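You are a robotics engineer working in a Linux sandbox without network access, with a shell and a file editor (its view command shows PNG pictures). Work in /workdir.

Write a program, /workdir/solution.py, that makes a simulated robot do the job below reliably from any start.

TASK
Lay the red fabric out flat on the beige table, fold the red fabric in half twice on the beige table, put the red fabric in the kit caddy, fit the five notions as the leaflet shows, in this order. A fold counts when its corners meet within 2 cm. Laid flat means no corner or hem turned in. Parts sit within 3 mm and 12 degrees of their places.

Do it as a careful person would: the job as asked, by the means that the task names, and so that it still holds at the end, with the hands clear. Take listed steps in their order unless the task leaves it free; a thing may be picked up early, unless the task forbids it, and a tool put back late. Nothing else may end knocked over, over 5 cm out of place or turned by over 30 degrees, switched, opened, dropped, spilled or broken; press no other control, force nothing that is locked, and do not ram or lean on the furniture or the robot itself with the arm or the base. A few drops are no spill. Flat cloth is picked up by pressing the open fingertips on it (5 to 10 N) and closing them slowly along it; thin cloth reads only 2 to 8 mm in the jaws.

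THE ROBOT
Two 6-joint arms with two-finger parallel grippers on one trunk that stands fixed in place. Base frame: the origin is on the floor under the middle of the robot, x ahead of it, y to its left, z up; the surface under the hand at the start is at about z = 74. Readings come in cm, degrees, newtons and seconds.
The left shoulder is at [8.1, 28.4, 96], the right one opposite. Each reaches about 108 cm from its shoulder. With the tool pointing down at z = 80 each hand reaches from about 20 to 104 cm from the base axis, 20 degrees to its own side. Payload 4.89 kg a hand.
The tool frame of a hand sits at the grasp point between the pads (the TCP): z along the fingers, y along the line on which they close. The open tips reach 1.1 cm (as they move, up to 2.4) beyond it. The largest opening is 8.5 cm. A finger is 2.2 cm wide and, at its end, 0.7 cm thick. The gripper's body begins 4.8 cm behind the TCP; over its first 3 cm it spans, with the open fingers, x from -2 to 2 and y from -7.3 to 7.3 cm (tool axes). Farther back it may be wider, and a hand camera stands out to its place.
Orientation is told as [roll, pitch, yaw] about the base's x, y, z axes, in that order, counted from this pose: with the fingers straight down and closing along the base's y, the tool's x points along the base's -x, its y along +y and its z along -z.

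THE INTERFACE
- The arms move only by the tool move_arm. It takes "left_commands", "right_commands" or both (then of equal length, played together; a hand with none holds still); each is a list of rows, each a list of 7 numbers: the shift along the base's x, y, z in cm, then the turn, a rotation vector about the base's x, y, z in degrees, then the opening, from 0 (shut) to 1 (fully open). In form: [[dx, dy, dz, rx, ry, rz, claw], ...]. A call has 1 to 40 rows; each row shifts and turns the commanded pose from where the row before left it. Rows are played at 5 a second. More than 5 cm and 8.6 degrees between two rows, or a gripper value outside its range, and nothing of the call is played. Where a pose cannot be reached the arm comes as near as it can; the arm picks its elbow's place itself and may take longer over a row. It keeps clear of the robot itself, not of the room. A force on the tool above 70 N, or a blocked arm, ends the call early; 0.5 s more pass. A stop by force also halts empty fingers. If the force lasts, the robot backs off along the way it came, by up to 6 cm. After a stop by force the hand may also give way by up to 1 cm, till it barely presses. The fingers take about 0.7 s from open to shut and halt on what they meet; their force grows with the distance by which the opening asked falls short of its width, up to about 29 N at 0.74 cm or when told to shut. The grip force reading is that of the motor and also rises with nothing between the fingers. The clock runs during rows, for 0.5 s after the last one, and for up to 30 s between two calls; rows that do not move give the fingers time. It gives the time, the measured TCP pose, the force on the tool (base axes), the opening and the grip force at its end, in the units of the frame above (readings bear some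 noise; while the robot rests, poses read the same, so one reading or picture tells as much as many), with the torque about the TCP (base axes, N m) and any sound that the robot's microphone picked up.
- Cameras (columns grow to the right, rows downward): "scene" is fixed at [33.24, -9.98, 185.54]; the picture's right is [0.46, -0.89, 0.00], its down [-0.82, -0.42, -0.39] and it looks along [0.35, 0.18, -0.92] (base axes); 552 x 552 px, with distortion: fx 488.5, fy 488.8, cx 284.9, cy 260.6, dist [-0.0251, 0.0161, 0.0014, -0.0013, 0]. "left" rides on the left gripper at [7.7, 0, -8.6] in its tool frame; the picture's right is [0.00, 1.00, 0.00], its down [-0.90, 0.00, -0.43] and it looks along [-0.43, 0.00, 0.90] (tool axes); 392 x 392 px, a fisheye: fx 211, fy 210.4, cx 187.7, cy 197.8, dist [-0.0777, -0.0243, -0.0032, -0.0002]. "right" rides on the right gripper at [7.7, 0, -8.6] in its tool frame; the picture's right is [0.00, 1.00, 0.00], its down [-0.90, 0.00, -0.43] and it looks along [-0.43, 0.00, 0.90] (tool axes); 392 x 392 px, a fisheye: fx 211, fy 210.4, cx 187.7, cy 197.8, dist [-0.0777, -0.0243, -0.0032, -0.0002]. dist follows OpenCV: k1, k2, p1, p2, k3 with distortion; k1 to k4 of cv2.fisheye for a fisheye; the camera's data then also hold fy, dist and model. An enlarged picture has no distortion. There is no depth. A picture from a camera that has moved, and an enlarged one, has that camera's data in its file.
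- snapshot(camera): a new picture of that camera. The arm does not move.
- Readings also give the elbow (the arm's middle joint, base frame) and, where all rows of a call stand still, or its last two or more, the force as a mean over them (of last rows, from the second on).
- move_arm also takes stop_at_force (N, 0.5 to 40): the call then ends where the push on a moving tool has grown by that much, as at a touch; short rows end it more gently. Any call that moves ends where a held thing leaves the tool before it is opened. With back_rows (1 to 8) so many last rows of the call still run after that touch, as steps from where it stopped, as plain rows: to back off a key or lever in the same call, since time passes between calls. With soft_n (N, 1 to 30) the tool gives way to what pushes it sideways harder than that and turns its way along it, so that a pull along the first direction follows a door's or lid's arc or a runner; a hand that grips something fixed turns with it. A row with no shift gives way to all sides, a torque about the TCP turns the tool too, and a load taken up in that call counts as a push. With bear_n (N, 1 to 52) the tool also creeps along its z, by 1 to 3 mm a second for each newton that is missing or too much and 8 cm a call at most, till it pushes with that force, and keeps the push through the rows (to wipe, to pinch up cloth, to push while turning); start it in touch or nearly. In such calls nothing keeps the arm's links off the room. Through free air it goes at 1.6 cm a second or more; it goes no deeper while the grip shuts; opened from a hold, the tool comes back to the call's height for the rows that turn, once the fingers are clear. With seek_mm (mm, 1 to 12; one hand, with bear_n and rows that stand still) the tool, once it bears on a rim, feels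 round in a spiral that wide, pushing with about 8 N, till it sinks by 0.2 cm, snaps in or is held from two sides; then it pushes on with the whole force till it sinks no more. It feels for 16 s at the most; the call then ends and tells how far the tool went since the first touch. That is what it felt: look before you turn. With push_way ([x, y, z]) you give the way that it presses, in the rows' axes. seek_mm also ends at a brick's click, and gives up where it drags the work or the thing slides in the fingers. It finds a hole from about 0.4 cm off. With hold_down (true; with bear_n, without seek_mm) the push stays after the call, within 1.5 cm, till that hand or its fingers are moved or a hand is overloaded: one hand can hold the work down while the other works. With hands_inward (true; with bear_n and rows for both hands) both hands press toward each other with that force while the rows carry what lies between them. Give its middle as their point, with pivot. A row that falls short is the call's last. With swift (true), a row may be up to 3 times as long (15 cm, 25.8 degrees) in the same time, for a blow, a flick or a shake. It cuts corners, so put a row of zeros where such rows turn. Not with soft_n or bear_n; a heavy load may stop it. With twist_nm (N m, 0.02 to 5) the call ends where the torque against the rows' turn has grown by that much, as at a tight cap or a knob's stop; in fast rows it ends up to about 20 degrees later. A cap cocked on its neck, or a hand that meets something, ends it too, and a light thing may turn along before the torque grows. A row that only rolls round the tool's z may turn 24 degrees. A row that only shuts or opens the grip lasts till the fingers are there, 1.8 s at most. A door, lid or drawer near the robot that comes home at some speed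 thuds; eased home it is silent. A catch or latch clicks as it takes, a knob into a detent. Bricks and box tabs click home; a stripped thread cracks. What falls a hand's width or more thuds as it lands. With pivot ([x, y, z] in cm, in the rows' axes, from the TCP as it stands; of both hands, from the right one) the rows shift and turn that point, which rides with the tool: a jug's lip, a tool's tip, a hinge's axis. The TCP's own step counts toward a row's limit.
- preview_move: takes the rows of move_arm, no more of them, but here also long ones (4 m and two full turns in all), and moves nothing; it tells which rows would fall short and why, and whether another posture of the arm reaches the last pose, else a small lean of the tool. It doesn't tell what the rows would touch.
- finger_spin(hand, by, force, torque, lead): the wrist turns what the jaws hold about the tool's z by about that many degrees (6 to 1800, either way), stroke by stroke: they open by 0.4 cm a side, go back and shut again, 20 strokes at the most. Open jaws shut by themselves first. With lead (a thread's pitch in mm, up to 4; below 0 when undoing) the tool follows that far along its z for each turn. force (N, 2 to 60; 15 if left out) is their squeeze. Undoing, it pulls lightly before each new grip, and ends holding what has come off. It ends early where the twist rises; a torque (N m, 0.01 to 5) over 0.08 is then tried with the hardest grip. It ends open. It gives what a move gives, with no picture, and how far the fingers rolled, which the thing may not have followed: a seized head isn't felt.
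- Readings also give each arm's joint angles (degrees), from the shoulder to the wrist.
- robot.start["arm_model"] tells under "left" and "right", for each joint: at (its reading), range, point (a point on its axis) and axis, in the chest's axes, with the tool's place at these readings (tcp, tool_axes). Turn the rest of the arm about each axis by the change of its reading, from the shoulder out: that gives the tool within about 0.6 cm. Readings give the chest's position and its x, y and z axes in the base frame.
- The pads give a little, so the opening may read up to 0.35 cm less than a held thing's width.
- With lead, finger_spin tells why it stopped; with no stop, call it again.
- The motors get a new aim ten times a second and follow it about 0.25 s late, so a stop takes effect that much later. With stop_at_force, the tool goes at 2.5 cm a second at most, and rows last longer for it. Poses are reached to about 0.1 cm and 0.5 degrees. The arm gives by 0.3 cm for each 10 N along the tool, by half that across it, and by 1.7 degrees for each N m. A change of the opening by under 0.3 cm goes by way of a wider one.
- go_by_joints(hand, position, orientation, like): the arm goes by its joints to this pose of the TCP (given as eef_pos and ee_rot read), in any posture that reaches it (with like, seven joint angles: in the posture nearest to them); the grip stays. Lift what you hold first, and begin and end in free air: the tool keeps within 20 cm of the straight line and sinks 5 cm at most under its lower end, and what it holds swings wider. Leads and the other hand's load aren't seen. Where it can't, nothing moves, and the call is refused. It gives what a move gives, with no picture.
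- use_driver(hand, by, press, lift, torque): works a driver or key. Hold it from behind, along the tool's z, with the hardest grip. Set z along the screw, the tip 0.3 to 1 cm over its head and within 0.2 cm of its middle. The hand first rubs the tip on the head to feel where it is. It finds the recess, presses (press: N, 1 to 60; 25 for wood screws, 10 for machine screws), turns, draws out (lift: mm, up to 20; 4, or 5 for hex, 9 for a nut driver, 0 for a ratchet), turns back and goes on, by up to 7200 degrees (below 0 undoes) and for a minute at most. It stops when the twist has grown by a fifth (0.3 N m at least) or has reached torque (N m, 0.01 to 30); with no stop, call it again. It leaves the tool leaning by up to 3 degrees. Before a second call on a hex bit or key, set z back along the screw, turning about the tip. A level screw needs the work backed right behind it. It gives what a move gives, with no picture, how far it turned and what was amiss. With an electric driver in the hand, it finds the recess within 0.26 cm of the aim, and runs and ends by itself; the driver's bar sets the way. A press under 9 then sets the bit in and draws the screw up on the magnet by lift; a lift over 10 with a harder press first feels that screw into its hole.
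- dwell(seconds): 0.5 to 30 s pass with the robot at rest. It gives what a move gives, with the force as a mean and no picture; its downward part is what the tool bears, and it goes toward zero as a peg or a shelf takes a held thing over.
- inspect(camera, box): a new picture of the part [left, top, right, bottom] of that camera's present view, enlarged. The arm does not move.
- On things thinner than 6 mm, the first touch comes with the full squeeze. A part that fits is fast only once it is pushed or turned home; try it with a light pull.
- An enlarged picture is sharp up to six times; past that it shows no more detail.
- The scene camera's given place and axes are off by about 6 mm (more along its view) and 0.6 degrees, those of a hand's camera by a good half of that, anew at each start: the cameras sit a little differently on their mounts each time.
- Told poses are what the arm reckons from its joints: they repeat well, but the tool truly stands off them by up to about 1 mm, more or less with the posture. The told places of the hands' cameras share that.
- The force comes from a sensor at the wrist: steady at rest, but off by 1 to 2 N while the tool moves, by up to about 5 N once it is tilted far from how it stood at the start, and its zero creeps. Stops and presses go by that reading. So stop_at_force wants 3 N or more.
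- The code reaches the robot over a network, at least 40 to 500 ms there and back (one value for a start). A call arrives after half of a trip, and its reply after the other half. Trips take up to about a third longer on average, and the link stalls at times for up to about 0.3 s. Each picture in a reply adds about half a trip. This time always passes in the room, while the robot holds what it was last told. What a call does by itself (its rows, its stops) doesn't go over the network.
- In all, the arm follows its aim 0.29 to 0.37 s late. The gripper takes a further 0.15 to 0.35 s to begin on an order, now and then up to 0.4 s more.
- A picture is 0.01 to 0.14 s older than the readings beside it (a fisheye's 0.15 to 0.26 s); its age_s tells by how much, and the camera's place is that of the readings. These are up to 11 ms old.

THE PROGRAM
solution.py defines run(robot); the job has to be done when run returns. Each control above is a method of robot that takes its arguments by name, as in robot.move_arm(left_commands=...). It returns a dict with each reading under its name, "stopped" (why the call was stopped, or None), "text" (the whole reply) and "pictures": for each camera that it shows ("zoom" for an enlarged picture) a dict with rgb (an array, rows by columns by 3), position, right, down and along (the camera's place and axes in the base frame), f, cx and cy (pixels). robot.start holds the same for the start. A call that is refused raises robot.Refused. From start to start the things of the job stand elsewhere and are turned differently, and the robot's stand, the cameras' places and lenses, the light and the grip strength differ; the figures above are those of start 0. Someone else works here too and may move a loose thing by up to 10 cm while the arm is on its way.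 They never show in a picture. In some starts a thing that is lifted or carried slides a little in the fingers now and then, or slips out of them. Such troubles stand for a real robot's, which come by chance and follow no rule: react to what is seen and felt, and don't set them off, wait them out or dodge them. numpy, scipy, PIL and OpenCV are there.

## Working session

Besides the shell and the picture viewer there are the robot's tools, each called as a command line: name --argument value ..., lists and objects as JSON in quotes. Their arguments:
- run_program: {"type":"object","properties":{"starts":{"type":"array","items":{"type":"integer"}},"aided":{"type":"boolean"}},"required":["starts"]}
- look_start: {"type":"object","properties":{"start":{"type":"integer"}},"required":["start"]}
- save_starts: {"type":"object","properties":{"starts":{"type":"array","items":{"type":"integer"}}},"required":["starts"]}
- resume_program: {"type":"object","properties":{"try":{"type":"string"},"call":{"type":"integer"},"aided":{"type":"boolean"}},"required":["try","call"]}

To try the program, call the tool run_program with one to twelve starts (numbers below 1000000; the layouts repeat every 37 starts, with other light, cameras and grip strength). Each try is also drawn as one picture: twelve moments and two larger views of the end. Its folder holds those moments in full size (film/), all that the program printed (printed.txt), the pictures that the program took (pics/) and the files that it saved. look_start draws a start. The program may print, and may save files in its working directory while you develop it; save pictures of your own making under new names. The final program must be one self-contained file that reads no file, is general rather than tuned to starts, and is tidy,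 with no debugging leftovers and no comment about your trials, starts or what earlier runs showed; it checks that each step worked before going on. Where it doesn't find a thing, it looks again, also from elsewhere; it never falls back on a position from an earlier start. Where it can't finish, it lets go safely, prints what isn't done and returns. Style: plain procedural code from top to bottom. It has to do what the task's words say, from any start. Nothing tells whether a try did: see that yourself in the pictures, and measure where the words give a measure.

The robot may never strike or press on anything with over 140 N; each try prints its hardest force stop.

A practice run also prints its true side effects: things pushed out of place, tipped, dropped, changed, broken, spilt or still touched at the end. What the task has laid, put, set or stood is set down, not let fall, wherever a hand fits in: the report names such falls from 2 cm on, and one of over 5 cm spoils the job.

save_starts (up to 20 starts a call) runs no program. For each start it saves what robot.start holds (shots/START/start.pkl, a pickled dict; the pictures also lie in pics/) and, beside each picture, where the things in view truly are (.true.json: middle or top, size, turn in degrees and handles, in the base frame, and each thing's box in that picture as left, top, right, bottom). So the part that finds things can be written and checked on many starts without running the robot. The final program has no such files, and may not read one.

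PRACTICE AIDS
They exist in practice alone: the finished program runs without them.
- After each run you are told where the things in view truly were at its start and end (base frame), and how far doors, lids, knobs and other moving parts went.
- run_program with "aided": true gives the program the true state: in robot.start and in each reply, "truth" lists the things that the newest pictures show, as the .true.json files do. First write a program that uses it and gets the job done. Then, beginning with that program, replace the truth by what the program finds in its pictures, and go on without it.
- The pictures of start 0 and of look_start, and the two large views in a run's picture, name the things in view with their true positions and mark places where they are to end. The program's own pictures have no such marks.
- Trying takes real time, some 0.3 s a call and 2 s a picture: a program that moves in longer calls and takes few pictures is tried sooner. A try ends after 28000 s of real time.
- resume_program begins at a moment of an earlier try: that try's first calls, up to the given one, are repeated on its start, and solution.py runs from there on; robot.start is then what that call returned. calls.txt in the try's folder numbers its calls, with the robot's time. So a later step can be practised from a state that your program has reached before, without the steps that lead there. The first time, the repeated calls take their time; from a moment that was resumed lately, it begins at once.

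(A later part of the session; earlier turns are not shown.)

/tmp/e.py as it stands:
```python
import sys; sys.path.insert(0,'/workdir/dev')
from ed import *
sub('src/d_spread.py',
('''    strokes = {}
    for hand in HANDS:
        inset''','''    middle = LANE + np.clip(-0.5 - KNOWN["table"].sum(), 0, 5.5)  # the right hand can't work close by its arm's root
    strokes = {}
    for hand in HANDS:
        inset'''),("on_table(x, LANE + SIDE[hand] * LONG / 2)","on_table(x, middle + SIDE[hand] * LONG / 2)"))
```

```bash
cd /workdir; cat src/f_run.py; cat dev/md.py; cat dev/st.py; cat dev/e.py
```

```text
# ---------------------------------------------------------------- the job

def get_ready():
    """Find the caddy, the table and the fabric, and make room for spreading it."""
    find_caddy(calibrate=True)
    KNOWN["mat"] = KNOWN["caddy"][1]
    move({"left": [(above(KNOWN["caddy"], 30), rpy())]})
    find_table()
    KNOWN["heap"] = heap_points(look_at_fabric())
    move({"right": stand_by("right")})
    clear_table()
    KNOWN["heap"] = []


def withdraw():
    """Set down whatever a hand still holds, and lift both hands clear."""
    for hand in HANDS:
        try:
            if KNOWN["gap"][hand] == 0 and opening(hand) > 0.06:
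                move({hand: [above(position(hand), 3)]}, step=0.5, stop_at_force=4)
                move({hand: [(None, None, opening(hand) + 1.5)]}, rest=3)
            move({hand: [rise(hand, 25)]}, step=2)
        except (RuntimeError, KNOWN["robot"].Refused) as trouble:
            print(f"The {hand} hand isn't clear: {trouble}.")


def run(robot):
    begin(robot)
    to_do = ["lay the fabric flat, fold it twice, put it in the caddy", *(f"fit the {name}" for name in NOTIONS)]
    try:
        get_ready()
        put_fabric_away()
        to_do.pop(0)
        for name in NOTIONS:
            fit_notion(name)
            to_do.pop(0)
        print("The fabric is folded and in the caddy, and the five notions are fitted.")
    except (RuntimeError, robot.Refused) as trouble:
        print(f"Stopped, as {trouble}. Not done: {', '.join(to_do)}.")
    withdraw()
import glob,re,sys,numpy as np
np.set_printoptions(precision=1,suppress=True,linewidth=220)
for p in sys.argv[1:]:
  for fn in sorted(glob.glob('/workdir/runs/%s*/log.txt'%p)):
    L=open(fn).read().split('\n')
    cs=lambda l:np.array(eval(re.search(r'\[\[.*\]\]',l).group(0)))
    for i,l in enumerate(L):
        if l.startswith('> scoop') and "'left'" in l and "'right'" in l and 'True' in l:
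          try:
            B=cs([x for x in L[:i] if x.startswith('TRUE look')][-1]); o=np.argsort(-B[:,0]); FL,FR=sorted(o[:2],key=lambda i:-B[i,1]); NL,NR=sorted(o[2:],key=lambda i:-B[i,1])
            v=[eval(x) for x in re.findall(r'\[[^\]]*\]',L[i-1])]; M=[x for x in L[i:i+8] if x.startswith('TRUE mid')]; A=[cs(x) for x in L[i:] if x.startswith('TRUE look')][0]
            s=fn.split('/')[3].replace('_start',':').ljust(8)
            for n,f,k in((NL,FL,1),(NR,FR,4)):
                s+=' | roll%4.0f z0 %4.1f in %.1f midz %4.1f res %4.1f,%4.1f'%(v[k][1],B[n,2]-74,abs(B[n,1]-v[k-1][1]),cs(M[0])[n,2]-87 if M else 9.9,*(A[n]-A[f])[:2])
            print(s)
          except IndexError: pass
import glob,re,sys,numpy as np
np.set_printoptions(precision=1,suppress=True,linewidth=220)
# per run: offsets of NL, NR, FR corners from FL (in the strip frame x,y) at each stage of the last folding
def f(v): return '%4.1f,%4.1f'%tuple(v[:2])
for p in sys.argv[1:]:
  for fn in sorted(glob.glob('/workdir/runs/%s*/log.txt'%p)):
    L=open(fn).read().split('\n'); idx=[i for i,l in enumerate(L) if l.startswith('> spread_fabric')] or [0]
    for a,b in zip(idx,idx[1:]+[len(L)]):
        looks=[]; n=0
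        for l in L[a:b]:
            if l.startswith('> scoop') and '-> True' in l: n+=1
            if l.startswith('> pinch'): break
            if l.startswith('TRUE look'): looks.append((n,np.array(eval(re.search(r'\[\[.*\]\]',l).group(0)))))
        if not n or not looks: continue
        C=looks[0][1]; o=np.argsort(-C[:,0]); FL,FR=sorted(o[:2],key=lambda i:-C[i,1]); NL,NR=sorted(o[2:],key=lambda i:-C[i,1])
        def mx(C): return max(np.linalg.norm(C[i]-C[j]) for i in range(4) for j in range(4))
        def rel(C,t): R=np.array([[np.cos(t),-np.sin(t)],[np.sin(t),np.cos(t)]]); return ' '.join(f((C[k]-C[FL])[:2]@R) for k in (NL,NR,FR))+' =%.1f'%mx(C)
        s=fn.split('/')[3].replace('_start',':').ljust(8)
        one=[C for k,C in looks if k==1]; two=[C for k,C in looks if k==2]; three=[C for k,C in looks if k==3]
        if one: s+='F1 L%s R%s > L%s R%s'%(f(one[0][NL]-one[0][FL]),f(one[0][NR]-one[0][FR]),f(one[-1][NL]-one[-1][FL]),f(one[-1][NR]-one[-1][FR]))
        tb=[C for C in two if abs(C[FL,0]-one[-1][FL,0])<5]; tn=[C for C in two if abs(C[FL,0]-one[-1][FL,0])>=5]
        if tb: s+=' |F2 %.1f> %s'%(mx(tb[0]),rel(tb[-1],0))
        if tn: s+=' |turn %.1f'%mx(tn[-1])
        if three: s+=' |tray %.1f> %s'%(mx(three[0]),rel(three[-1],np.pi))
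        print(s)
class Cap(Exception): pass
_mv0=move
WATCH=[0]
def move(ways,*a,**k):
    if time.time()-DBG['t0']>1380: raise Cap()
    r=_mv0(ways,*a,**k)
    if WATCH[0] and not k.get('stop_at_force') and min(position(h)[2] for h in ways)<90: keep('w',snapshot(list(ways)[-1])); cloth_truth('w#%d'%DBG['n'])
    return r
def watched(name):
    f=globals()[name]
    def g(*a):
        WATCH[0]=1
        try: return f(*a)
        finally: WATCH[0]=0
    globals()[name]=g
watched('scoop'); watched('let_packet_go'); watched('lay_hem_down')
traced('untuck'); traced('hem_is_covered'); traced('corners_meet')
def experiment(robot):
    get_ready()
    put_fabric_away()
```

```bash
cd /workdir; cat src/d_spread.py
```

```text
# ---------------------------------------------------------------- seeing the fabric

LONG, SHORT = 46.0, 30.0
BLUR = 0.12  # how far the outline seen lies outside the true one
PRESS = 0.15  # how much deeper than a touch the fingertips go to press with about 6 N
LANE = 28.0  # from the table's right edge to the middle of the free part of its top
DANGLE_X = 66.0  # fabric that hangs this far from the trunk leaves a hand room to come at it from the side


def on_table(x, y, height=0):
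    """A point told from the table's front right corner."""
    return above(KNOWN["table"] + (x, y), height)


def other(hand):
    return HANDS[hand == "left"]


def rise(hand, height):
    """The waypoint that lifts a hand to at least that height."""
    return eased(hand, above(position(hand), max(position(hand)[2] - TABLE, height)), orientation(hand))


def stand_by(hand):
    """The way that takes a hand up and out of the other one's view."""
    return [rise(hand, 16), (on_table(12, LANE + 7 + 43 * SIDE[hand], 30), rpy(), WIDE)]


def fabric_patch(picture, points):
    """Which of a 2-d array of points show the fabric."""
    red, green, blue = cv2.split(cv2.GaussianBlur(sample(picture, picture["rgb"], points), (0, 0), 1))
    pink = ((red + blue) / 2 - green > 0.035 * red + 2) & (red > blue)
    return largest_patch(ndimage.binary_opening(pink, iterations=2))


def fabric_outline(picture, low, high, height):
    """The fabric's outline within a rectangle, counterclockwise with a point each 0.25 cm; or None."""
    points = grid(low, high, height, 0.1)
    patch = fabric_patch(picture, points).astype(np.uint8)
    patch = cv2.morphologyEx(patch, cv2.MORPH_CLOSE, cv2.getStructuringElement(cv2.MORPH_ELLIPSE, (35, 35)))
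    contours, _ = cv2.findContours(patch, cv2.RETR_EXTERNAL, cv2.CHAIN_APPROX_NONE)
    if not contours or cv2.contourArea(contours[0]) < 60 / 0.1 ** 2:
        return None
    line = ndimage.gaussian_filter1d(points[0, 0, :2] + 0.1 * contours[0][:, 0, ::-1], 1.5, 0, mode="wrap")
    run = np.concatenate([[0], np.cumsum(np.linalg.norm(np.diff(line, axis=0), axis=1))])
    return np.column_stack([np.interp(np.arange(0, run[-1], 0.25), run, values) for values in line.T])


def look_at_fabric():
    """The fabric's outline, seen from over the table; from elsewhere too if it is missing or washed out."""
    seen = []
    for hand, y in (("right", LANE - 2), ("left", LANE + 8), ("right", LANE - 15)):
        move({other(hand): stand_by(other(hand)), hand: [rise(hand, 16)]})
        hover(hand, on_table(22, y, 30), rpy())
        picture = snapshot(hand)
        line = fabric_outline(picture, on_table(-8, -8), on_table(48, 66), 0.3)
        if line is not None:
            rim = sample(picture, picture["rgb"][..., 0], np.array([[above(point, 0.3) for point in line]]))
            seen.append((np.mean(rim > 253), picture, line))
            if seen[-1][0] < 0.1 or len(seen) > 1:
                break
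    if not seen:
        raise RuntimeError("the fabric wasn't found")
    _, KNOWN["view"], line = min(seen, key=lambda view: view[0])
    return line


def area_of(line):
    return cv2.contourArea(line.astype(np.float32))


def depth_in(line, point):
    """How far inside an outline a point lies; below zero, outside."""
    return cv2.pointPolygonTest(line.astype(np.float32), point.tolist(), True)


def box_of(line, along):
    """The rectangle that fits an outline: middle, and direction, length and width of the axis nearest along."""
    chords = (np.roll(line, -24, 0) - line) @ [1, 1j]
    turn = wrap(np.degrees(np.angle(np.sum(chords ** 4))) / 4, 90, along)
    axes = np.array([heading(turn), heading(turn + 90)])
    low = np.array([np.median(values[values < values.min() + 2]) for values in axes @ line.T])
    high = np.array([np.median(values[values > values.max() - 2]) for values in axes @ line.T])
    return (low + high) / 2 @ axes, turn, *(high - low - 2 * BLUR)


def tips_of(line):
    """Where an outline comes to a point: place, direction into the fabric and angle between the two edges."""
    def edges(near, far):
        ahead, behind = (np.roll(line, way * far, 0) - np.roll(line, way * near, 0) for way in (-1, 1))
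        first, last = (np.degrees(np.arctan2(edge[:, 1], edge[:, 0])) for edge in (ahead, behind))
        return first, (last - first) % 360

    _, bend = edges(0, 10)
    first, angle = edges(2, 16)
    sharpest = (bend == ndimage.minimum_filter1d(bend, 17, mode="wrap")) & (bend < 150)
    return [dict(place=line[index], inward=first[index] + angle[index] / 2, angle=angle[index])
            for index in np.flatnonzero(sharpest)]


def outermost_tip(line, hand):
    """The tip that stands out most on that hand's side, the sharper the better."""
    return max(tips_of(line), key=lambda tip: SIDE[hand] * tip["place"][1] - max(tip["angle"] - 95, 0) / 6)


def square_tips(line, within):
    return [tip for tip in tips_of(line) if abs(tip["angle"] - 90) < within]


def long_hem(line, way):
    """The two corners, by hand, of the long hem that lies free farthest along x (way 1) or against it (-1)."""
    def along_edge(tip, far):
        return abs(abs(wrap(angle_of(far["place"] - tip["place"]) - tip["inward"])) - 45) < 25

    tips = sorted(square_tips(line, 32), key=lambda tip: -tip["place"][1])
    hems = [dict(left=left, right=right) for index, left in enumerate(tips) for right in tips[index + 1:]
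            if -4.5 < length(left["place"] - right["place"]) - LONG < 1.2
            and along_edge(left, right) and along_edge(right, left)
            and min(left["place"][0], right["place"][0]) > KNOWN["table"][0] - 0.5]
    return max(hems, key=lambda hem: way * (hem["left"]["place"] + hem["right"]["place"])[0], default=None)


def free_far_hem(line):
    """The far long hem, if it lies free and the fabric lies spread behind it."""
    hem = long_hem(line, 1)
    behind = hem and all(end["place"][0] > line[:, 0].mean() for end in hem.values())
    return behind and area_of(line) > 0.55 * LONG * SHORT and hem


def straight_hem(line, way):
    """Like long_hem, for fabric that lies open: told from its sides, since a corner may be bent up."""
    middle, turn, deep, wide = box_of(line, 0)
    return {hand: dict(place=placed([*middle, turn], [way * deep / 2, side * wide / 2, 0])[:2],
                       inward=turn + angle_of((-way, -side))) for hand, side in SIDE.items()}


def heap_points(line):
    """Points that lie well inside the fabric's outline."""
    points = grid(line.min(0), line.max(0), 0, 1).reshape(-1, 3)[:, :2]
    return [point for point in points if depth_in(line, point) > 3.5]


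# ---------------------------------------------------------------- laying the fabric flat

def within_reach(hand, place, turned):
    return length(place + 24 * turned.apply(UP) - (6, 42 * SIDE[hand], 94)) < 89


def eased(hand, place, turned):
    """A waypoint whose tool leans outward just enough for the arm to reach it."""
    for tilt in range(0, 61, 3):
        leaning = lean(outward(hand, place), tilt, 0) * turned
        if within_reach(hand, place, leaning):
            break
    return place, leaning


def feel_ground(hand, place):
    """Lower a hand till it touches at about that place; a fold that stands up may seem a touch at first."""
    for _ in range(3):
        touched = move({hand: [place - 0.8 * UP]}, step=0.25, stop_at_force=4)
        if position(hand)[2] < place[2] + 0.6:
            break
    return touched


def touch_down(hand, spots, yaw, gap, ground=0):
    """Bring both fingertips down on the fabric at the first spot, leaning so as to reach the others too."""
    if length((position(other(hand)) - above(spots[0], 0))[:2]) < 36 and position(other(hand))[2] > TABLE + 8:
        if not holds_fabric(other(hand)):
            move({other(hand): stand_by(other(hand))})
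    for yaw, tilt in [(way, tilt) for way in (yaw, outward(hand, spots[0])) for tilt in range(0, 41, 4)]:
        turned = lean(wrap(yaw, 180, outward(hand, spots[0])), tilt, yaw)
        back = tip_reach(gap) * turned.apply(UP) + (ground + 1.1 * np.sin(np.radians(tilt))) * UP
        if all(within_reach(hand, above(spot, 5) + back, turned) for spot in spots):
            move({hand: [rise(hand, 14), (*eased(hand, above(spots[0], 12) + back, turned), gap),
                         (above(spots[0], 5) + back, turned), above(spots[0], 1.4) + back]}, rest=1)
            return feel_ground(hand, above(spots[0], 0) + back)
    return False


def holds_fabric(hand):
    return 0.095 < opening(hand) < 2


def pinch(hand, tip, inset=1.85, ground=0):
    """Pinch a tip of the fabric up from the table. Tells whether the jaws hold it."""
    gaps = np.linspace(4, 0, 9)
    yaw = wrap(tip["inward"], 180, -90 * SIDE[hand])
    if not touch_down(hand, [tip["place"] + inset * heading(tip["inward"])], yaw, gaps[0], ground):
        return False
    pressed, turned = position(hand) - (PRESS + tip_reach(gaps[0])) * UP, orientation(hand)
    move({hand: [(pressed + tip_reach(gap) * UP, rpy(yaw=2 * (gaps[0] - gap)) * turned, gap) for gap in gaps]}, rest=4)
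    move({hand: [position(hand) + 0.3 * UP, (), (), position(hand) + 3 * UP]}, step=1.5)
    if not holds_fabric(hand):
        move({hand: [(None, None, gaps[0])]}, rest=3)
    return holds_fabric(hand)


def shake(hands, swing):
    """Shake the hanging fabric back and forth, so that its folds fall out."""
    rows = [[share * swing, 0, 0, 0, 0, 0, 0] for share in (0.5, -1, 0, 1, 0, -1, 0, 1, 0, -0.5, 0, 0, 0, 0)]
    KNOWN["readings"] = KNOWN["robot"].move_arm(swift=True, **{hand + "_commands": rows for hand in hands})


def release_fabric(hands):
    """Lower what the hands hold of the fabric to the table, open them and lift them off."""
    hands = list(filter(holds_fabric, hands))
    if hands:
        places = {hand: np.clip(position(hand), on_table(10, 5, 4), on_table(32, 52, 4)) for hand in hands}
        move({hand: [rise(hand, 5), eased(hand, places[hand], orientation(hand)), (None, None, 4.0)]
              for hand in hands}, step=3, rest=4)
        move({hand: [rise(hand, 14)] for hand in hands}, step=2)


def dangling(hand, y, height):
    """A waypoint for the one hand that carries the fabric; y counts from the lane's middle to the hand's side."""
    side = SIDE[hand]
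    place = above((DANGLE_X, KNOWN["table"][1] + LANE + side * y), height)
    return eased(hand, place, lean(-25 * side, 0.6 * height, -90 * side))


def from_side(place, toward, distance):
    """The waypoint at which the open hand, nearly level and with its camera below, points at a place."""
    turned = lean(toward, 68, toward)
    return place + distance * turned.apply(UP), turned, WIDE


def lowest_tip(picture, axis, toward):
    """The lowest 3 cm of the fabric that hangs around an upright axis: their middle as seen, and their area."""
    heights, aside = np.meshgrid(np.arange(2, 48, 0.1), np.arange(-20, 20, 0.1), indexing="ij")
    points = above(axis, 0) + heights[..., None] * UP + aside[..., None] * [*heading(toward + 90), 0]
    patch = fabric_patch(picture, points)
    if patch.sum() < 30 / 0.1 ** 2:
        raise RuntimeError("the hanging fabric wasn't seen")
    tip = largest_patch(patch & (heights < heights[patch].min() + 3))
    return points[tip].mean(0), tip.sum() * 0.1 ** 2


def catch_lowest_corner(hand):
    """Let the fabric hang from the other hand and take its lowest corner, from the side that shows it edge-on."""
    holder = other(hand)
    move({hand: stand_by(hand)})
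    move({holder: [rise(holder, 15), dangling(holder, 5, 35), dangling(holder, 5, 66)]})
    shake([holder], 9)
    axis, views = position(holder), []
    for toward in SIDE[hand] * np.array([-43, -115]):
        move({hand: [from_side(above(axis, 20), toward, 22)]}, rest=3)
        picture = snapshot(hand)
        views.append((picture, *lowest_tip(picture, axis, toward), toward))
    tip = crossing(view[:2] for view in views)
    toward = min(views, key=lambda view: view[2])[3]
    move({hand: [from_side(tip, toward, 16), from_side(tip, toward, 6)]})
    shut = [(None, None, gap) for gap in np.linspace(WIDE, 0, 9)]
    move({hand: [from_side(tip, toward, 0.3), *shut]}, step=1.2, rest=4)
    return holds_fabric(hand)


def look_past_holder(hand):
    """The fabric's outline as this hand sees it while the other one holds on; or None."""
    move({hand: [rise(hand, 14)]})
    hover(hand, on_table(20, LANE + 13 * SIDE[hand], 26), rpy())
    return fabric_outline(snapshot(hand), on_table(-2, -2), on_table(46, 60), 0.3)


def hem_end(line, hand):
    """Of the two corners that trail behind a diagonal, at best the one that a long hem joins to the other hand."""
    held = position(other(hand))[:2]
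    tips = [tip for tip in square_tips(line, 20) if tip["place"][0] < held[0] - 10 and length(tip["place"] - held) > 24]
    return min(tips, key=lambda tip: (length(tip["place"] - held) < 31, tip["place"][0]), default=None)


def print_cut(picture, start, angle):
    """How sharply a straight hem cuts through the print, if one runs from about that place at about that angle."""
    along, across = np.meshgrid(np.arange(1, 14, 0.1), np.linspace(-2.5, 2.5, 101), indexing="ij")
    sharpness = []
    for turn in angle + np.arange(-12, 12.1, 1.5):
        points = above(start, 0.3) + np.stack([along, across, 0 * along], -1) @ rpy(yaw=-turn).as_matrix()
        light = np.log(sample(picture, picture["rgb"][..., 1], points) + 10)
        ridge = ndimage.gaussian_filter1d(abs(ndimage.gaussian_filter(light, (3, 2), order=(0, 2))).mean(0), 2.5)
        sharpness.append(ridge[36:65].max() / np.median(ridge))
    return max(sharpness)


def hem_is_covered(line, hand):
    """Whether, past the notch where two hems cross, the one that leads to the other hand runs under the other."""
    notches = [notch for notch in tips_of(line[::-1]) if length(notch["place"] - on_table(15, LANE)[:2]) < 13]
    if not notches:
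        return False
    notch = min(notches, key=lambda notch: notch["angle"])
    picture = close_up(hand, above(notch["place"] + (4, 0), 0), (8, 15, 0))
    toward_this, toward_other = (notch["inward"] + 180 + side * SIDE[hand] * notch["angle"] / 2 for side in (1, -1))
    return print_cut(picture, notch["place"], toward_this) > 1.03 * print_cut(picture, notch["place"], toward_other)


def pinch_hem_end(hand):
    for inset in (1.85, 2.25, 2.65):
        line = look_past_holder(hand)
        tip = line is not None and hem_end(line, hand)
        if not tip or not holds_fabric(other(hand)):
            return False
        if pinch(hand, tip, inset):
            return True
    return False


def held_apart(span, yaw, *way):
    """Waypoints of the two hands as they carry the fabric between them through pairs of x and height."""
    return {hand: [eased(hand, on_table(x, LANE + side * span / 2, height), rpy(yaw=-yaw * side)) for x, height in way]
            for hand, side in SIDE.items()}


def hang_between_hands(span, yaw):
    """Lift the fabric by two tips and draw it nearly taut. Gives the distance between the hands, or 0."""
    slack = min(length(position("left") - position("right")) - 2, span - 7)
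    move({hand: [rise(hand, 24)] for hand in HANDS})
    move(held_apart(slack, yaw, (14, 36)), rest=2)
    if move(held_apart(span, yaw, (14, 36)), step=0.4, stop_at_force=3.5):
        span = length(position("left") - position("right")) - 1
        move(held_apart(span, yaw, (14, 36)))
    return span if all(map(holds_fabric, HANDS)) else 0


def let_hem_fall(hand):
    away = position(hand) + (-1, 3 * SIDE[hand], 2)
    move({hand: [(None, None, 3.0)]}, rest=4)
    move({hand: [away]}, step=0.8)
    move({hand: [rise(hand, 14)]}, step=2.5)


def lay_over_edge(hand):
    """Swing the fabric out by a long hem, draw it back and let that hem hang free over the table's edge.

    The hand named lets go only once the other one has seen the fabric lie open; else it draws it back onto the table.
    """
    span = hang_between_hands(LONG - 3, 45)
    if span > LONG - 9:
        shake(HANDS, 8)
        move(held_apart(span, 45, (10, 37)), step=2, rest=2)
        swing = ((22, 37), (35, 36), (35, 35), (26, 27), (18, 19), (12, 16), (7, 13))
        move(held_apart(span, 45, *swing), step=14, turn=24, swift=True)
        move(held_apart(span, 45, (3, 9), (-0.5, 4), (-1.5, 2.7)), step=1.6)
        let_hem_fall(other(hand))
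        line = look_past_holder(other(hand))
        if line is not None and free_far_hem(line):
            let_hem_fall(hand)
        else:
            move({hand: [eased(hand, on_table(15, LANE + 14 * SIDE[hand], 7), orientation(hand))]}, step=1.5)


def take_diagonal(hand):
    """Let go with this hand and take the corner that hangs farthest from the other. Gives their distance, or 0."""
    move({hand: [(None, None, WIDE)]}, rest=2)
    return catch_lowest_corner(hand) and hang_between_hands(np.hypot(LONG, SHORT) - 6, 90)


def take_hem_end(hand, span):
    """Change over from a diagonal to a long hem. Gives the hand that has taken hold last, or False.

    Laid down by the diagonal between the hands, the fabric shows its other two corners. The hem has to be that of
    the upper layer, since the upper layer would wind itself round the lower one's.
    """
    shake(HANDS, 8)
    move(held_apart(span, 90, (-3, 32), (-3, 18), (9, 7), (29, 5)), step=3)
    release_fabric([hand])
    line = look_past_holder(hand)
    if line is not None and hem_is_covered(line, hand) and pinch(hand, outermost_tip(line, hand), 2.4):
        hand = other(hand)
        release_fabric([hand])
    return pinch_hem_end(hand) and hand


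def open_out(line, hand, way):
    """Take the fabric up and try to lay it down open: by its far (way 1) or near (-1) hem if free, else by a tip."""
    hem = way and area_of(line) > 0.7 * LONG * SHORT and long_hem(line, way)
    if not hem:
        pinch(hand, outermost_tip(line, hand))
    elif all(pinch(each, hem[each]) or pinch(each, hem[each], 2.5) for each in (hand, other(hand))):
        lay_over_edge(hand)
    for handover in range(8):
        hand = other(hand) if holds_fabric(hand) else hand
        if not holds_fabric(other(hand)):
            return
        span = take_diagonal(hand)
        if span > LONG + 1 and (handover or hem):  # a tip pinched from a heap is often a fold, not a corner
            taker = take_hem_end(other(hand), span)
            if taker:
                lay_over_edge(taker)


def part_fingers(hands):
    """Ease off and open the fingers that have pressed on the fabric, since it may cling to shut ones."""
    move({hand: [(position(hand) + 0.5 * UP, None, 2.5)] for hand in hands}, rest=3)


def slide(strokes, gap, turn):
    """Press on the fabric and slide it, turning it by an angle. strokes gives each hand's place, goal and yaw."""
    if not all(touch_down(hand, (place, goal), yaw, gap) for hand, (place, goal, yaw) in strokes.items()):
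        raise RuntimeError("the fabric lies out of reach")
    ways = {}
    for hand, (place, goal, _) in strokes.items():
        pressed = position(hand) - PRESS * UP
        ways[hand] = [pressed, (pressed + [*(goal[:2] - place[:2]), 0], rpy(yaw=turn) * orientation(hand))]
    move(ways, step=0.8, turn=5, rest=1)
    if gap == 0:
        part_fingers(strokes)
    move({hand: [position(hand) + 4 * UP] for hand in strokes}, step=2)


def slide_hem(hem, x, way):
    """Draw the near (way -1) or far (1) hem by both its ends till it lies square at x from the table's edge."""
    askew = angle_of(hem["left"]["place"] - hem["right"]["place"]) - 90
    middle = LANE + np.clip(-0.5 - KNOWN["table"].sum(), 0, 5.5)  # the right hand can't work close by its arm's root
    strokes = {}
    for hand in HANDS:
        inset = np.array([-3.6 * way, -2.0 * SIDE[hand], 0])
        strokes[hand] = (placed([*hem[hand]["place"], askew], inset),
                         on_table(x, middle + SIDE[hand] * LONG / 2) + inset, -45 * SIDE[hand])
    slide(strokes, 0, -askew)


def touch_corner(hand, corner, ground=0):
    """Set the shut fingers on the fabric near a corner. Gives the stroke from there to the corner, or None."""
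    spots = [above(corner["place"] + inset * heading(corner["inward"]), 0) for inset in (4.2, 1.2)]
    return spots[1] - spots[0] if touch_down(hand, spots, wrap(corner["inward"] + 90, 180), 0, ground) else None


def iron(hand, corner, ground=0, stay=False):
    """Stroke a corner outward and press it down; on request, the hand stays on it."""
    stroke = touch_corner(hand, corner, ground)
    if stroke is not None:
        first, last = position(hand), position(hand) + stroke
        move({hand: [first + 0.35 * UP, (), last + 0.35 * UP, (), last - PRESS * UP]}, step=0.5, rest=3)
        if not stay:
            part_fingers([hand])


def untuck(hand, corner):
    """Ruck the fabric up behind a corner and let it spring back, so that a tip that is tucked under comes out."""
    inward = np.array([*heading(corner["inward"]), 0])
    if touch_corner(hand, dict(corner, place=corner["place"] + 3.3 * inward[:2])) is not None:
        way = ((0, 3), (-3.7, 3), (-3.7, 1.8), (-2.2, -PRESS), (0, -PRESS), (0, 0.35), (-3.6, 0.35), (-3.6, -PRESS))
        move({hand: [position(hand) + inside * inward + up * UP for inside, up in way]}, step=0.5, rest=2)
        part_fingers([hand])


def iron_hems(line, ways):
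    """Iron the corners of the far (way 1) or near (-1) hem, the other hand holding a far corner down meanwhile."""
    touch_corner("left", straight_hem(line, 1)["left"])
    for hand, order in (("right", ways[::-1]), ("left", ways)):
        for way in order:
            iron(hand, straight_hem(line, way)[hand], stay=(hand, way) == ("right", 1))
    part_fingers(["right"])


def lies_open(line):
    _, turn, deep, wide = box_of(line, 0)
    return abs(turn) < 20 and abs(deep - SHORT) < 1.5 and abs(wide - LONG) < 1.5 and area_of(line) > 0.98 * deep * wide


def lies_flat(line, slack=0.7):
    """Whether the fabric lies open on the table and reaches to within slack of its rectangle's corners and sides."""
    far, near = ([corner["place"] for corner in straight_hem(line, way).values()] for way in (1, -1))
    rim = np.vstack([np.linspace(*ends, 15) for ends in (far, near, *zip(far, near))])
    return lies_open(line) and np.all(line > KNOWN["table"]) and all(depth_in(line, point) > -slack for point in rim)


def smooth_fabric():
    """If the fabric's far hem lies free, draw all of it onto the table by that hem. Gives the outline."""
    line = look_at_fabric()
    for _ in range(2):
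        if not free_far_hem(line):
            break
        slide_hem(free_far_hem(line), SHORT + 2, 1)
        line = look_at_fabric()
        if lies_open(line):
            for hand, corner in (*straight_hem(line, 1).items(), *straight_hem(line, -1).items()):
                if depth_in(line, corner["place"]) < -0.65:
                    untuck(hand, corner)
            iron_hems(line, (1, -1))
            line = look_at_fabric()
        if lies_flat(line):
            break
    return line


def put_fabric_down():
    """Leave whatever the hands hold of the fabric lying on the free part of the table."""
    hands = list(filter(holds_fabric, HANDS))
    if len(hands) == 1:
        hand, way = hands[0], ((3, 35), (0, 58), (-8, 56), (-6, 45), (8, 22), (21, 5))
        move({other(hand): stand_by(other(hand))})
        move({hand: [rise(hand, 15), *(dangling(hand, y, height) for y, height in way)]}, step=3)
    release_fabric(hands)


def spread_fabric():
    """Lay the fabric out flat. Gives its outline."""
    for attempt, hand in enumerate(("right", "left") * 6):
        try:
            put_fabric_down()
            line = smooth_fabric()
            if lies_flat(line):
                return line
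            if attempt > 3 and lies_flat(line, slack=1.2):
                print("Not quite flat: the tip of a corner stays bent in. Going on with it as it is.")
                return line
            open_out(line, hand, way=(0, 1, -1)[attempt % 3])
        except RuntimeError as trouble:
            print(f"Spreading the fabric anew, as {trouble}.")
    put_fabric_down()
    raise RuntimeError("the fabric wouldn't lie flat")
```

```bash
cd /workdir; python3 dev/st.py 084; grep -n "scoop" -B8 -A14 runs/084_start24/log.txt | sed -n 1,40p | cut -c1-260
```

```text
084:120 F1 L 0.0,-0.6 R 0.1, 0.7 > L 0.0,-0.6 R 0.3, 0.3 |F2 1.5> -0.1,-0.4 -0.5, 0.9 -0.4, 0.6 =1.4 |turn 1.3
084:128 F1 L-0.7,-0.4 R-0.3, 0.8 > L-0.6,-0.4 R-0.2, 0.7 |F2 1.4> -0.6,-0.2 -0.9, 0.5 -0.4, 0.3 =1.1 |turn 1.2 |tray 1.8> -0.8,-0.1 -1.1, 0.8 -0.3, 0.2 =1.5
084:149 F1 L-1.3,-0.4 R-0.3, 0.4 > L-1.4,-0.5 R-0.2, 0.1
084:153 F1 L-0.7,-0.7 R-0.2, 0.6 > L-0.6,-0.6 R-0.3, 0.5 |F2 0.9> -0.7,-0.5 -0.4, 0.3 -0.2, 0.2 =0.9 |turn 1.0 |tray 1.2> -0.7,-0.4 -0.4, 0.5  0.1, 0.0 =1.0
084:22  F1 L-0.2,-1.1 R-0.2, 0.5 > L 0.1, 0.2 R 0.2,-0.3 |F2 2.3>  0.2, 0.8  3.4, 3.0  2.7, 1.7 =4.5
084:23  F1 L-0.4,-0.6 R-0.1, 0.3 > L-0.5,-0.5 R-0.1, 0.3 |F2 1.6> -0.5,-0.4 -0.5, 1.0 -0.2, 0.5 =1.4 |turn 1.5 |tray 1.0> -0.8,-0.3 -0.6, 0.7 -0.3,-0.1 =1.0
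084:24  F1 L 0.0,-0.4 R-1.5, 3.3 > L 0.0,-0.4 R-1.7, 3.1 |F2 2.6> -0.1,-0.3 -2.5,-0.9 -0.9, 0.9 =2.7 |turn 2.6 |tray 8.8>  0.0,-0.6 -8.6, 0.3 -6.3, 0.7 =8.8
084:26  F1 L-0.3,-0.7 R-0.4, 0.3 > L-0.4,-0.6 R-0.4, 0.3 |F2 1.4> -0.7,-0.2 -0.8, 0.9 -0.1,-0.3 =1.4 |turn 1.4 |tray 1.6> -0.7, 0.1 -0.4, 0.9  0.1,-0.5 =1.5
084:28  F1 L-1.1,-0.7 R 1.2, 2.2 > L-1.0,-0.5 R 1.2, 2.1
084:30  F1 L 0.1,-0.4 R-1.1, 2.4 > L 0.1,-0.4 R-0.4, 1.2 |F2 1.2>  0.1,-0.1 -0.3, 0.5 -0.3, 0.3 =0.8 |turn 0.9 |tray 1.2> -0.1, 0.1 -0.2, 0.3  0.1,-0.1 =0.9
178-  preview right hand would fall short: row 11 (row 11: the arm would meet the robot's body; short by 1.1 cm and 0.0 degrees; another posture of the arm reaches the last pose)
179-  preview right hand would fall short: row 5, 6, 7, 8, 9, 10, 11, 12 (row 5: the arm would meet the robot's body; short by 4.7 cm and 17.0 degrees; another posture of the arm reach
180-  #220 t=410 l20 [40.43, 3.39, 80.5] [45.9, 10.4, -79.5] F[0.5, -0.4, 2.2] o6.05 r20 [41.24, -37.5, 80.69] [-48.2, 34.1, 58.0] F[0.4, 1.2, 1.6] o6.92
181-TRUE w#221 [[71.0, -38.9, 74.1], [71.6, 6.1, 74.4], [42.3, 6.2, 73.0], [41.5, -38.8, 74.1]] 30:29.5 21:29.3 32:45.0 01:45.0 31:54.1 02:53.5 1.0 74.6
182-  #222 t=414 l18 [44.74, 3.43, 78.38] [45.9, 10.4, -79.5] F[0.0, -0.2, 1.8] o6.05 r18 [45.63, -37.47, 78.45] [-47.6, 33.6, 58.7] F[0.2, 1.7, 1.2] o6.92
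183-TRUE w#223 [[71.0, -38.9, 74.1], [71.6, 6.1, 74.4], [42.6, 5.9, 76.5], [43.7, -37.9, 77.1]] 30:27.5 21:29.1 32:43.8 01:45.0 31:52.2 02:53.1 0.99 77.1
184-  #224 t=418 l13 [42.24, 3.27, 76.62] [46.4, 10.6, -79.0] F[0.9, -0.2, 1.9] o0.16 r13 [42.53, -36.87, 76.63] [-48.0, 33.8, 58.5] F[0.5, 1.3, 1.5] o0.12
185-TRUE w#225 [[70.8, -39.0, 74.1], [71.2, 6.3, 74.4], [42.2, 5.6, 76.6], [42.9, -36.2, 76.1]] 30:28.1 21:29.1 32:41.8 01:45.3 31:51.1 02:53.0 0.99 76.6
186:> scoop #225 t418 {'left': ['..', '..'], 'right': ['..', '..']} -> True 
187-  #226 t=422 l18 [59.12, 3.37, 87.25] [6.1, 14.9, -88.2] F[0.4, 0.7, 0.6] o0.16 r18 [58.32, -36.95, 87.22] [-12.9, 44.5, 80.6] F[-0.5, 1.9, 1.2] o0.12
188-TRUE mid [[70.8, -39.0, 74.1], [71.3, 6.3, 74.4], [59.1, 5.7, 87.2], [58.4, -36.3, 86.5]] 30:17.7 21:17.7 32:42.0 01:45.3 31:46.1 02:48.0 0.56 87.2
189-> corner_drag #227 t422 left [71.63, 5.85] -> -0.32 [-0.33, 0.45]
190-TRUE mid [[70.8, -39.0, 74.1], [71.3, 6.3, 74.4], [59.1, 5.7, 87.2], [58.4, -36.3, 86.5]] 30:17.7 21:17.7 32:42.0 01:45.3 31:46.1 02:48.0 0.56 87.2
191-> corner_drag #229 t422 right [71.05, -39.48] -> -0.42 [-0.25, 0.48]
192-  #231 t=426 l13 [70.1, 3.28, 77.34] [-20.8, 14.2, -95.6] F[0.0, 0.7, 1.5] o0.16 r13 [68.23, -36.83, 77.21] [14.4, 43.9, 100.1] F[-0.7, 2.1, 1.0] o0.12
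193-  #232 t=428 l4 [70.09, 3.28, 77.33] [-20.8, 14.2, -95.6] F[-0.2, 0.9, 0.5] o2.07 r4 [68.23, -36.83, 77.21] [14.3, 43.9, 100.0] F[-0.3, 1.7, 1.5] o2.12
194-TRUE w#233 [[70.7, -39.0, 74.1], [71.8, 6.2, 74.4], [71.1, 5.5, 76.4], [68.4, -35.7, 74.2]] 30:4.0 21:2.2 32:41.3 01:45.2 31:42.0 02:44.6 0.51 76.5
195-  #234 t=431 l10 [73.99, 3.31, 82.96] [-18.0, 12.7, -94.9] F[0.2, 1.0, -0.5] o2.07 r10 [72.26, -36.84, 82.94] [14.3, 43.9, 100.0] F[-0.4, 1.8, 1.0] o2.12
196-TRUE w#235 [[70.8, -39.0, 74.1], [71.8, 6.2, 74.3], [71.8, 5.8, 74.4], [69.3, -35.7, 74.2]] 30:3.6 21:0.4 32:41.6 01:45.2 31:42.0 02:44.8 0.51 75.5
197-  #236 t=435 l17 [55.72, 33.3, 103.95] [-0.1, 0.0, 0.3] F[0.6, 0.1, 0.2] o8.51 r17 [72.27, -36.86, 89.99] [14.3, 43.9, 100.0] F[-0.6, 2.4, 1.1] o2.12
198-  #238 t=440 r20 [65.8, -18.7, 104.0] [-0.3, 0.4, 0.2] F[-0.3, 0.8, 0.3] o8.51
199-TRUE look#239 area 660 [[70.8, -39.0, 74.1], [71.8, 6.2, 74.3], [71.8, 5.8, 74.4], [69.3, -35.7, 74.2]] 30:3.6 21:0.4 32:41.6 01:45.2 31:42.0 02:44.8 0.51 75.5
200-  #240 t=443 r9 [55.7, -52.66, 104.02] [0.6, -0.3, -0.2] F[-0.5, 1.1, 0.3] o8.51
--
226-TRUE look#262 area 664 [[71.3, -46.2, 73.8], [71.5, -0.9, 74.2], [71.5, -1.3, 74.3], [69.6, -43.1, 74.2]] 30:3.6 21:0.4 32:41.8 01:45.3 31:42.2 02:44.9 0.51 75.2
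227-  #263 t=489 l2 [55.63, 33.25, 103.95] [-0.2, 0.2, -0.1] F[0.0, 0.0, 0.4] o8.49
228-  #265 t=492 r11 [64.28, -48.55, 80.54] [55.0, 0.2, 0.7] F[1.5, 0.4, -0.4] o5.96
229-TRUE w#266 [[71.3, -46.2, 73.8], [71.5, -0.9, 74.2], [71.5, -1.3, 74.3], [69.6, -43.1, 74.2]] 30:3.6 21:0.4 32:41.8 01:45.3 31:42.2 02:44.9 0.51 75.2
230-  #267 t=497 r18 [64.26, -44.2, 78.25] [54.9, 0.2, 0.7] F[1.1, 0.2, -1.0] o5.96
231-TRUE w#268 [[71.2, -46.1, 74.6], [71.5, -0.9, 74.2], [71.5, -1.3, 74.3], [69.5, -43.1, 74.2]] 30:3.5 21:0.4 32:41.8 01:45.2 31:42.2 02:44.8 0.51 76.2
232-  #269 t=500 r12 [64.2, -46.37, 76.15] [55.3, -0.3, 0.4] F[1.4, 0.4, -0.3] o0.21
233-TRUE w#270 [[71.2, -46.1, 74.4], [71.5, -0.9, 74.2], [71.5, -1.3, 74.3], [69.4, -43.4, 74.2]] 30:3.3 21:0.4 32:42.2 01:45.2 31:42.6 02:44.8 0.51 76.1
234:> scoop #270 t500 {'right': ['..', '..']} -> True 
235-  #271 t=509 r40 [63.96, -3.95, 77.86] [4.4, 0.2, 0.6] F[0.0, 0.7, 0.4] o0.21
236-  #272 t=510 r5 [63.84, -2.76, 77.63] [-25.1, -0.1, 0.6] F[-0.2, 1.5, 1.5] o0.21
237-  #273 t=512 r4 [63.84, -2.76, 77.63] [-25.1, -0.1, 0.6] F[0.2, 1.4, 1.3] o2.12
238-TRUE w#274 [[69.8, -5.0, 78.1], [71.2, -0.5, 74.2], [71.2, -0.8, 74.3], [68.9, -3.6, 76.0]] 30:2.7 21:0.3 32:4.0 01:6.1 31:4.3 02:5.8 0.24 79.4
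239-  #275 t=515 r10 [63.74, 1.23, 83.35] [-25.0, -0.1, 0.6] F[-0.8, 1.6, 0.8] o2.12
240-TRUE w#276 [[70.3, 0.4, 74.7], [71.3, -0.5, 74.2], [71.2, -0.8, 74.3], [69.0, -1.2, 75.2]] 30:2.1 21:0.3 32:2.4 01:1.4 31:2.6 02:1.6 0.27 76.0
241-  #277 t=517 l3 [55.77, 33.27, 104.06] [0.1, -0.2, 0.4] F[0.2, -0.3, 0.1] o8.49 r3 [63.78, 1.25, 90.01] [-25.0, -0.1, 0.6] F[-0.5, 1.3, 1.1] o2.12
```

```bash
cd /workdir; python3 - <<'E'
import re
s=open('dev/md.py').read()
s=s.replace("L[i-1])","[x for x in L[:i] if x.startswith('  #')][-1])").replace("v=[eval(x) for x in re.findall(r'\\[[^\\]]*\\]',","v=[eval(x) for x in re.findall(r'\\[[^\\]]*\\]',")
s=s.replace("s+=' | roll%4.0f z0","s+=' | t%4.0f'%v[k][0]+' roll%4.0f z0")
open('dev/md.py','w').write(s)
E
python3 dev/md.py 076 082 083 084 | cut -c1-200
```

```text
076:120  | t  45 roll  -0 z0 -0.7 in 2.7 midz  0.8 res -0.1,-0.5 | t -55 roll  30 z0 -0.9 in 4.1 midz -2.2 res -0.6, 0.3
076:122  | t  45 roll  -0 z0  0.9 in 3.1 midz  0.3 res  0.2,-0.7 | t -46 roll  10 z0 -0.7 in 3.6 midz  0.0 res -0.2,-0.1
076:123  | t  45 roll   0 z0 -1.2 in 3.4 midz  0.3 res  0.1,-0.2 | t -49 roll  21 z0 -0.1 in 3.5 midz  0.6 res  0.1, 0.6
076:125  | t  46 roll -11 z0 -0.1 in 3.0 midz  0.2 res -0.3,-0.6 | t -46 roll  10 z0 -0.4 in 3.4 midz  0.4 res  0.3, 0.3
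076:128  | t  46 roll -10 z0 -1.2 in 3.1 midz -2.2 res -0.7,-0.7 | t -46 roll  10 z0 -0.5 in 3.5 midz  0.7 res -0.2, 0.8
076:129  | t  45 roll   0 z0 -0.3 in 3.0 midz  0.3 res -0.4,-0.2 | t -49 roll  21 z0 -0.5 in 3.8 midz  0.4 res  0.0, 0.8
076:149  | t  45 roll  -0 z0 -0.3 in 2.9 midz  0.3 res -0.7,-0.8 | t -55 roll  30 z0 -0.3 in 3.6 midz  0.1 res -0.3, 0.3
076:150  | t  45 roll  -0 z0 -1.0 in 3.2 midz  0.2 res  0.0,-0.7 | t -46 roll  11 z0  0.2 in 3.3 midz  0.0 res -0.1, 0.6
076:152  | t  45 roll  -0 z0 -0.1 in 3.4 midz -0.8 res -1.0,-0.5 | t -49 roll  20 z0 -0.4 in 3.2 midz  0.6 res  0.4, 0.7
076:153  | t  45 roll   0 z0 -0.2 in 3.0 midz  0.1 res -0.6,-0.7 | t -45 roll  -0 z0  0.7 in 2.9 midz -3.8 res -3.8, 1.8
083:127  | t  50 roll -21 z0  0.5 in 2.9 midz  0.0 res -0.2,-0.4 | t -44 roll   0 z0 -0.2 in 3.4 midz  0.2 res -0.2, 0.4
083:156  | t  45 roll   0 z0 -0.9 in 2.8 midz  0.7 res -0.2,-1.0 | t -42 roll  23 z0  0.5 in 3.9 midz  0.0 res -0.4, 0.0
083:21   | t  46 roll  11 z0 -1.7 in 3.3 midz -1.6 res -0.4,-0.7 | t -42 roll  23 z0 -0.4 in 3.7 midz  0.6 res -0.5, 0.4
083:22   | t  46 roll  10 z0 -0.3 in 3.0 midz  0.5 res  0.2,-0.9 | t -54 roll  30 z0  0.4 in 3.7 midz -2.6 res -1.6, 0.8
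083:23   | t  45 roll  -0 z0 -0.3 in 3.3 midz  0.1 res -0.5,-0.3 | t -45 roll   0 z0  0.9 in 2.7 midz  0.5 res  0.0, 0.8
083:24   | t  45 roll   0 z0 -0.6 in 3.0 midz  0.2 res -0.2,-0.3 | t -42 roll  23 z0  0.0 in 3.5 midz  0.5 res  0.0, 1.0
083:26   | t  49 roll -20 z0 -0.3 in 2.9 midz  0.0 res -0.7,-0.7 | t -45 roll  -0 z0  0.0 in 3.0 midz  0.5 res  0.0, 0.6
083:28   | t  45 roll  -0 z0 -0.5 in 3.2 midz  0.7 res  0.1,-1.5 | t -48 roll  33 z0 -0.2 in 3.1 midz  0.6 res -0.2, 0.2
083:29   | t  46 roll  11 z0 -1.1 in 3.2 midz  0.6 res -0.1,-0.5 | t -49 roll  21 z0 -0.7 in 3.6 midz -0.1 res -0.3, 0.7
083:30   | t  46 roll  10 z0 -0.5 in 3.2 midz  0.8 res  0.1,-0.8 | t -55 roll  30 z0 -0.6 in 3.8 midz -1.9 res -1.3, 2.5
083:31   | t  45 roll  -0 z0 -0.2 in 3.0 midz  0.4 res -0.1,-0.7 | t -48 roll  34 z0 -0.4 in 3.9 midz  0.8 res  0.1, 0.3
084:120  | t  46 roll  11 z0 -0.2 in 2.1 midz  0.8 res  0.0,-0.6 | t -55 roll  30 z0 -0.7 in 2.6 midz -0.2 res  0.1, 0.7
084:128  | t  45 roll  -0 z0  0.0 in 2.5 midz  0.4 res -0.7,-0.4 | t -46 roll  10 z0 -0.2 in 2.8 midz  0.7 res -0.3, 0.8
084:149  | t  46 roll  11 z0  0.9 in 2.3 midz -0.5 res -1.3,-0.4 | t -55 roll  30 z0  0.0 in 2.7 midz -0.4 res -0.3, 0.4
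084:153  | t  45 roll   0 z0 -0.2 in 2.0 midz  0.3 res -0.7,-0.7 | t -45 roll   0 z0 -0.7 in 2.4 midz  0.3 res -0.2, 0.6
084:22   | t  46 roll  10 z0 -0.7 in 2.3 midz -0.1 res -0.2,-1.1 | t -42 roll  24 z0  0.0 in 2.5 midz  0.3 res -0.2, 0.5
084:23   | t  45 roll   0 z0 -0.5 in 2.1 midz  0.3 res -0.4,-0.6 | t -45 roll   0 z0  0.0 in 2.6 midz  0.5 res -0.1, 0.3
084:24   | t  46 roll  11 z0 -1.0 in 2.9 midz  0.2 res  0.0,-0.4 | t -48 roll  34 z0  0.1 in 1.9 midz -0.5 res -1.5, 3.3
084:26   | t  49 roll -21 z0  0.1 in 1.7 midz  0.4 res -0.3,-0.7 | t -45 roll  -0 z0 -0.3 in 2.0 midz -0.2 res -0.4, 0.3
084:28   | t  45 roll  -0 z0 -0.1 in 2.2 midz -0.6 res -1.1,-0.7 | t -39 roll  38 z0  0.6 in 2.5 midz  0.5 res  1.2, 2.2
084:30   | t  46 roll  10 z0 -0.3 in 2.4 midz  1.0 res  0.1,-0.4 | t -55 roll  30 z0 -0.5 in 3.0 midz -0.8 res -1.1, 2.4
```

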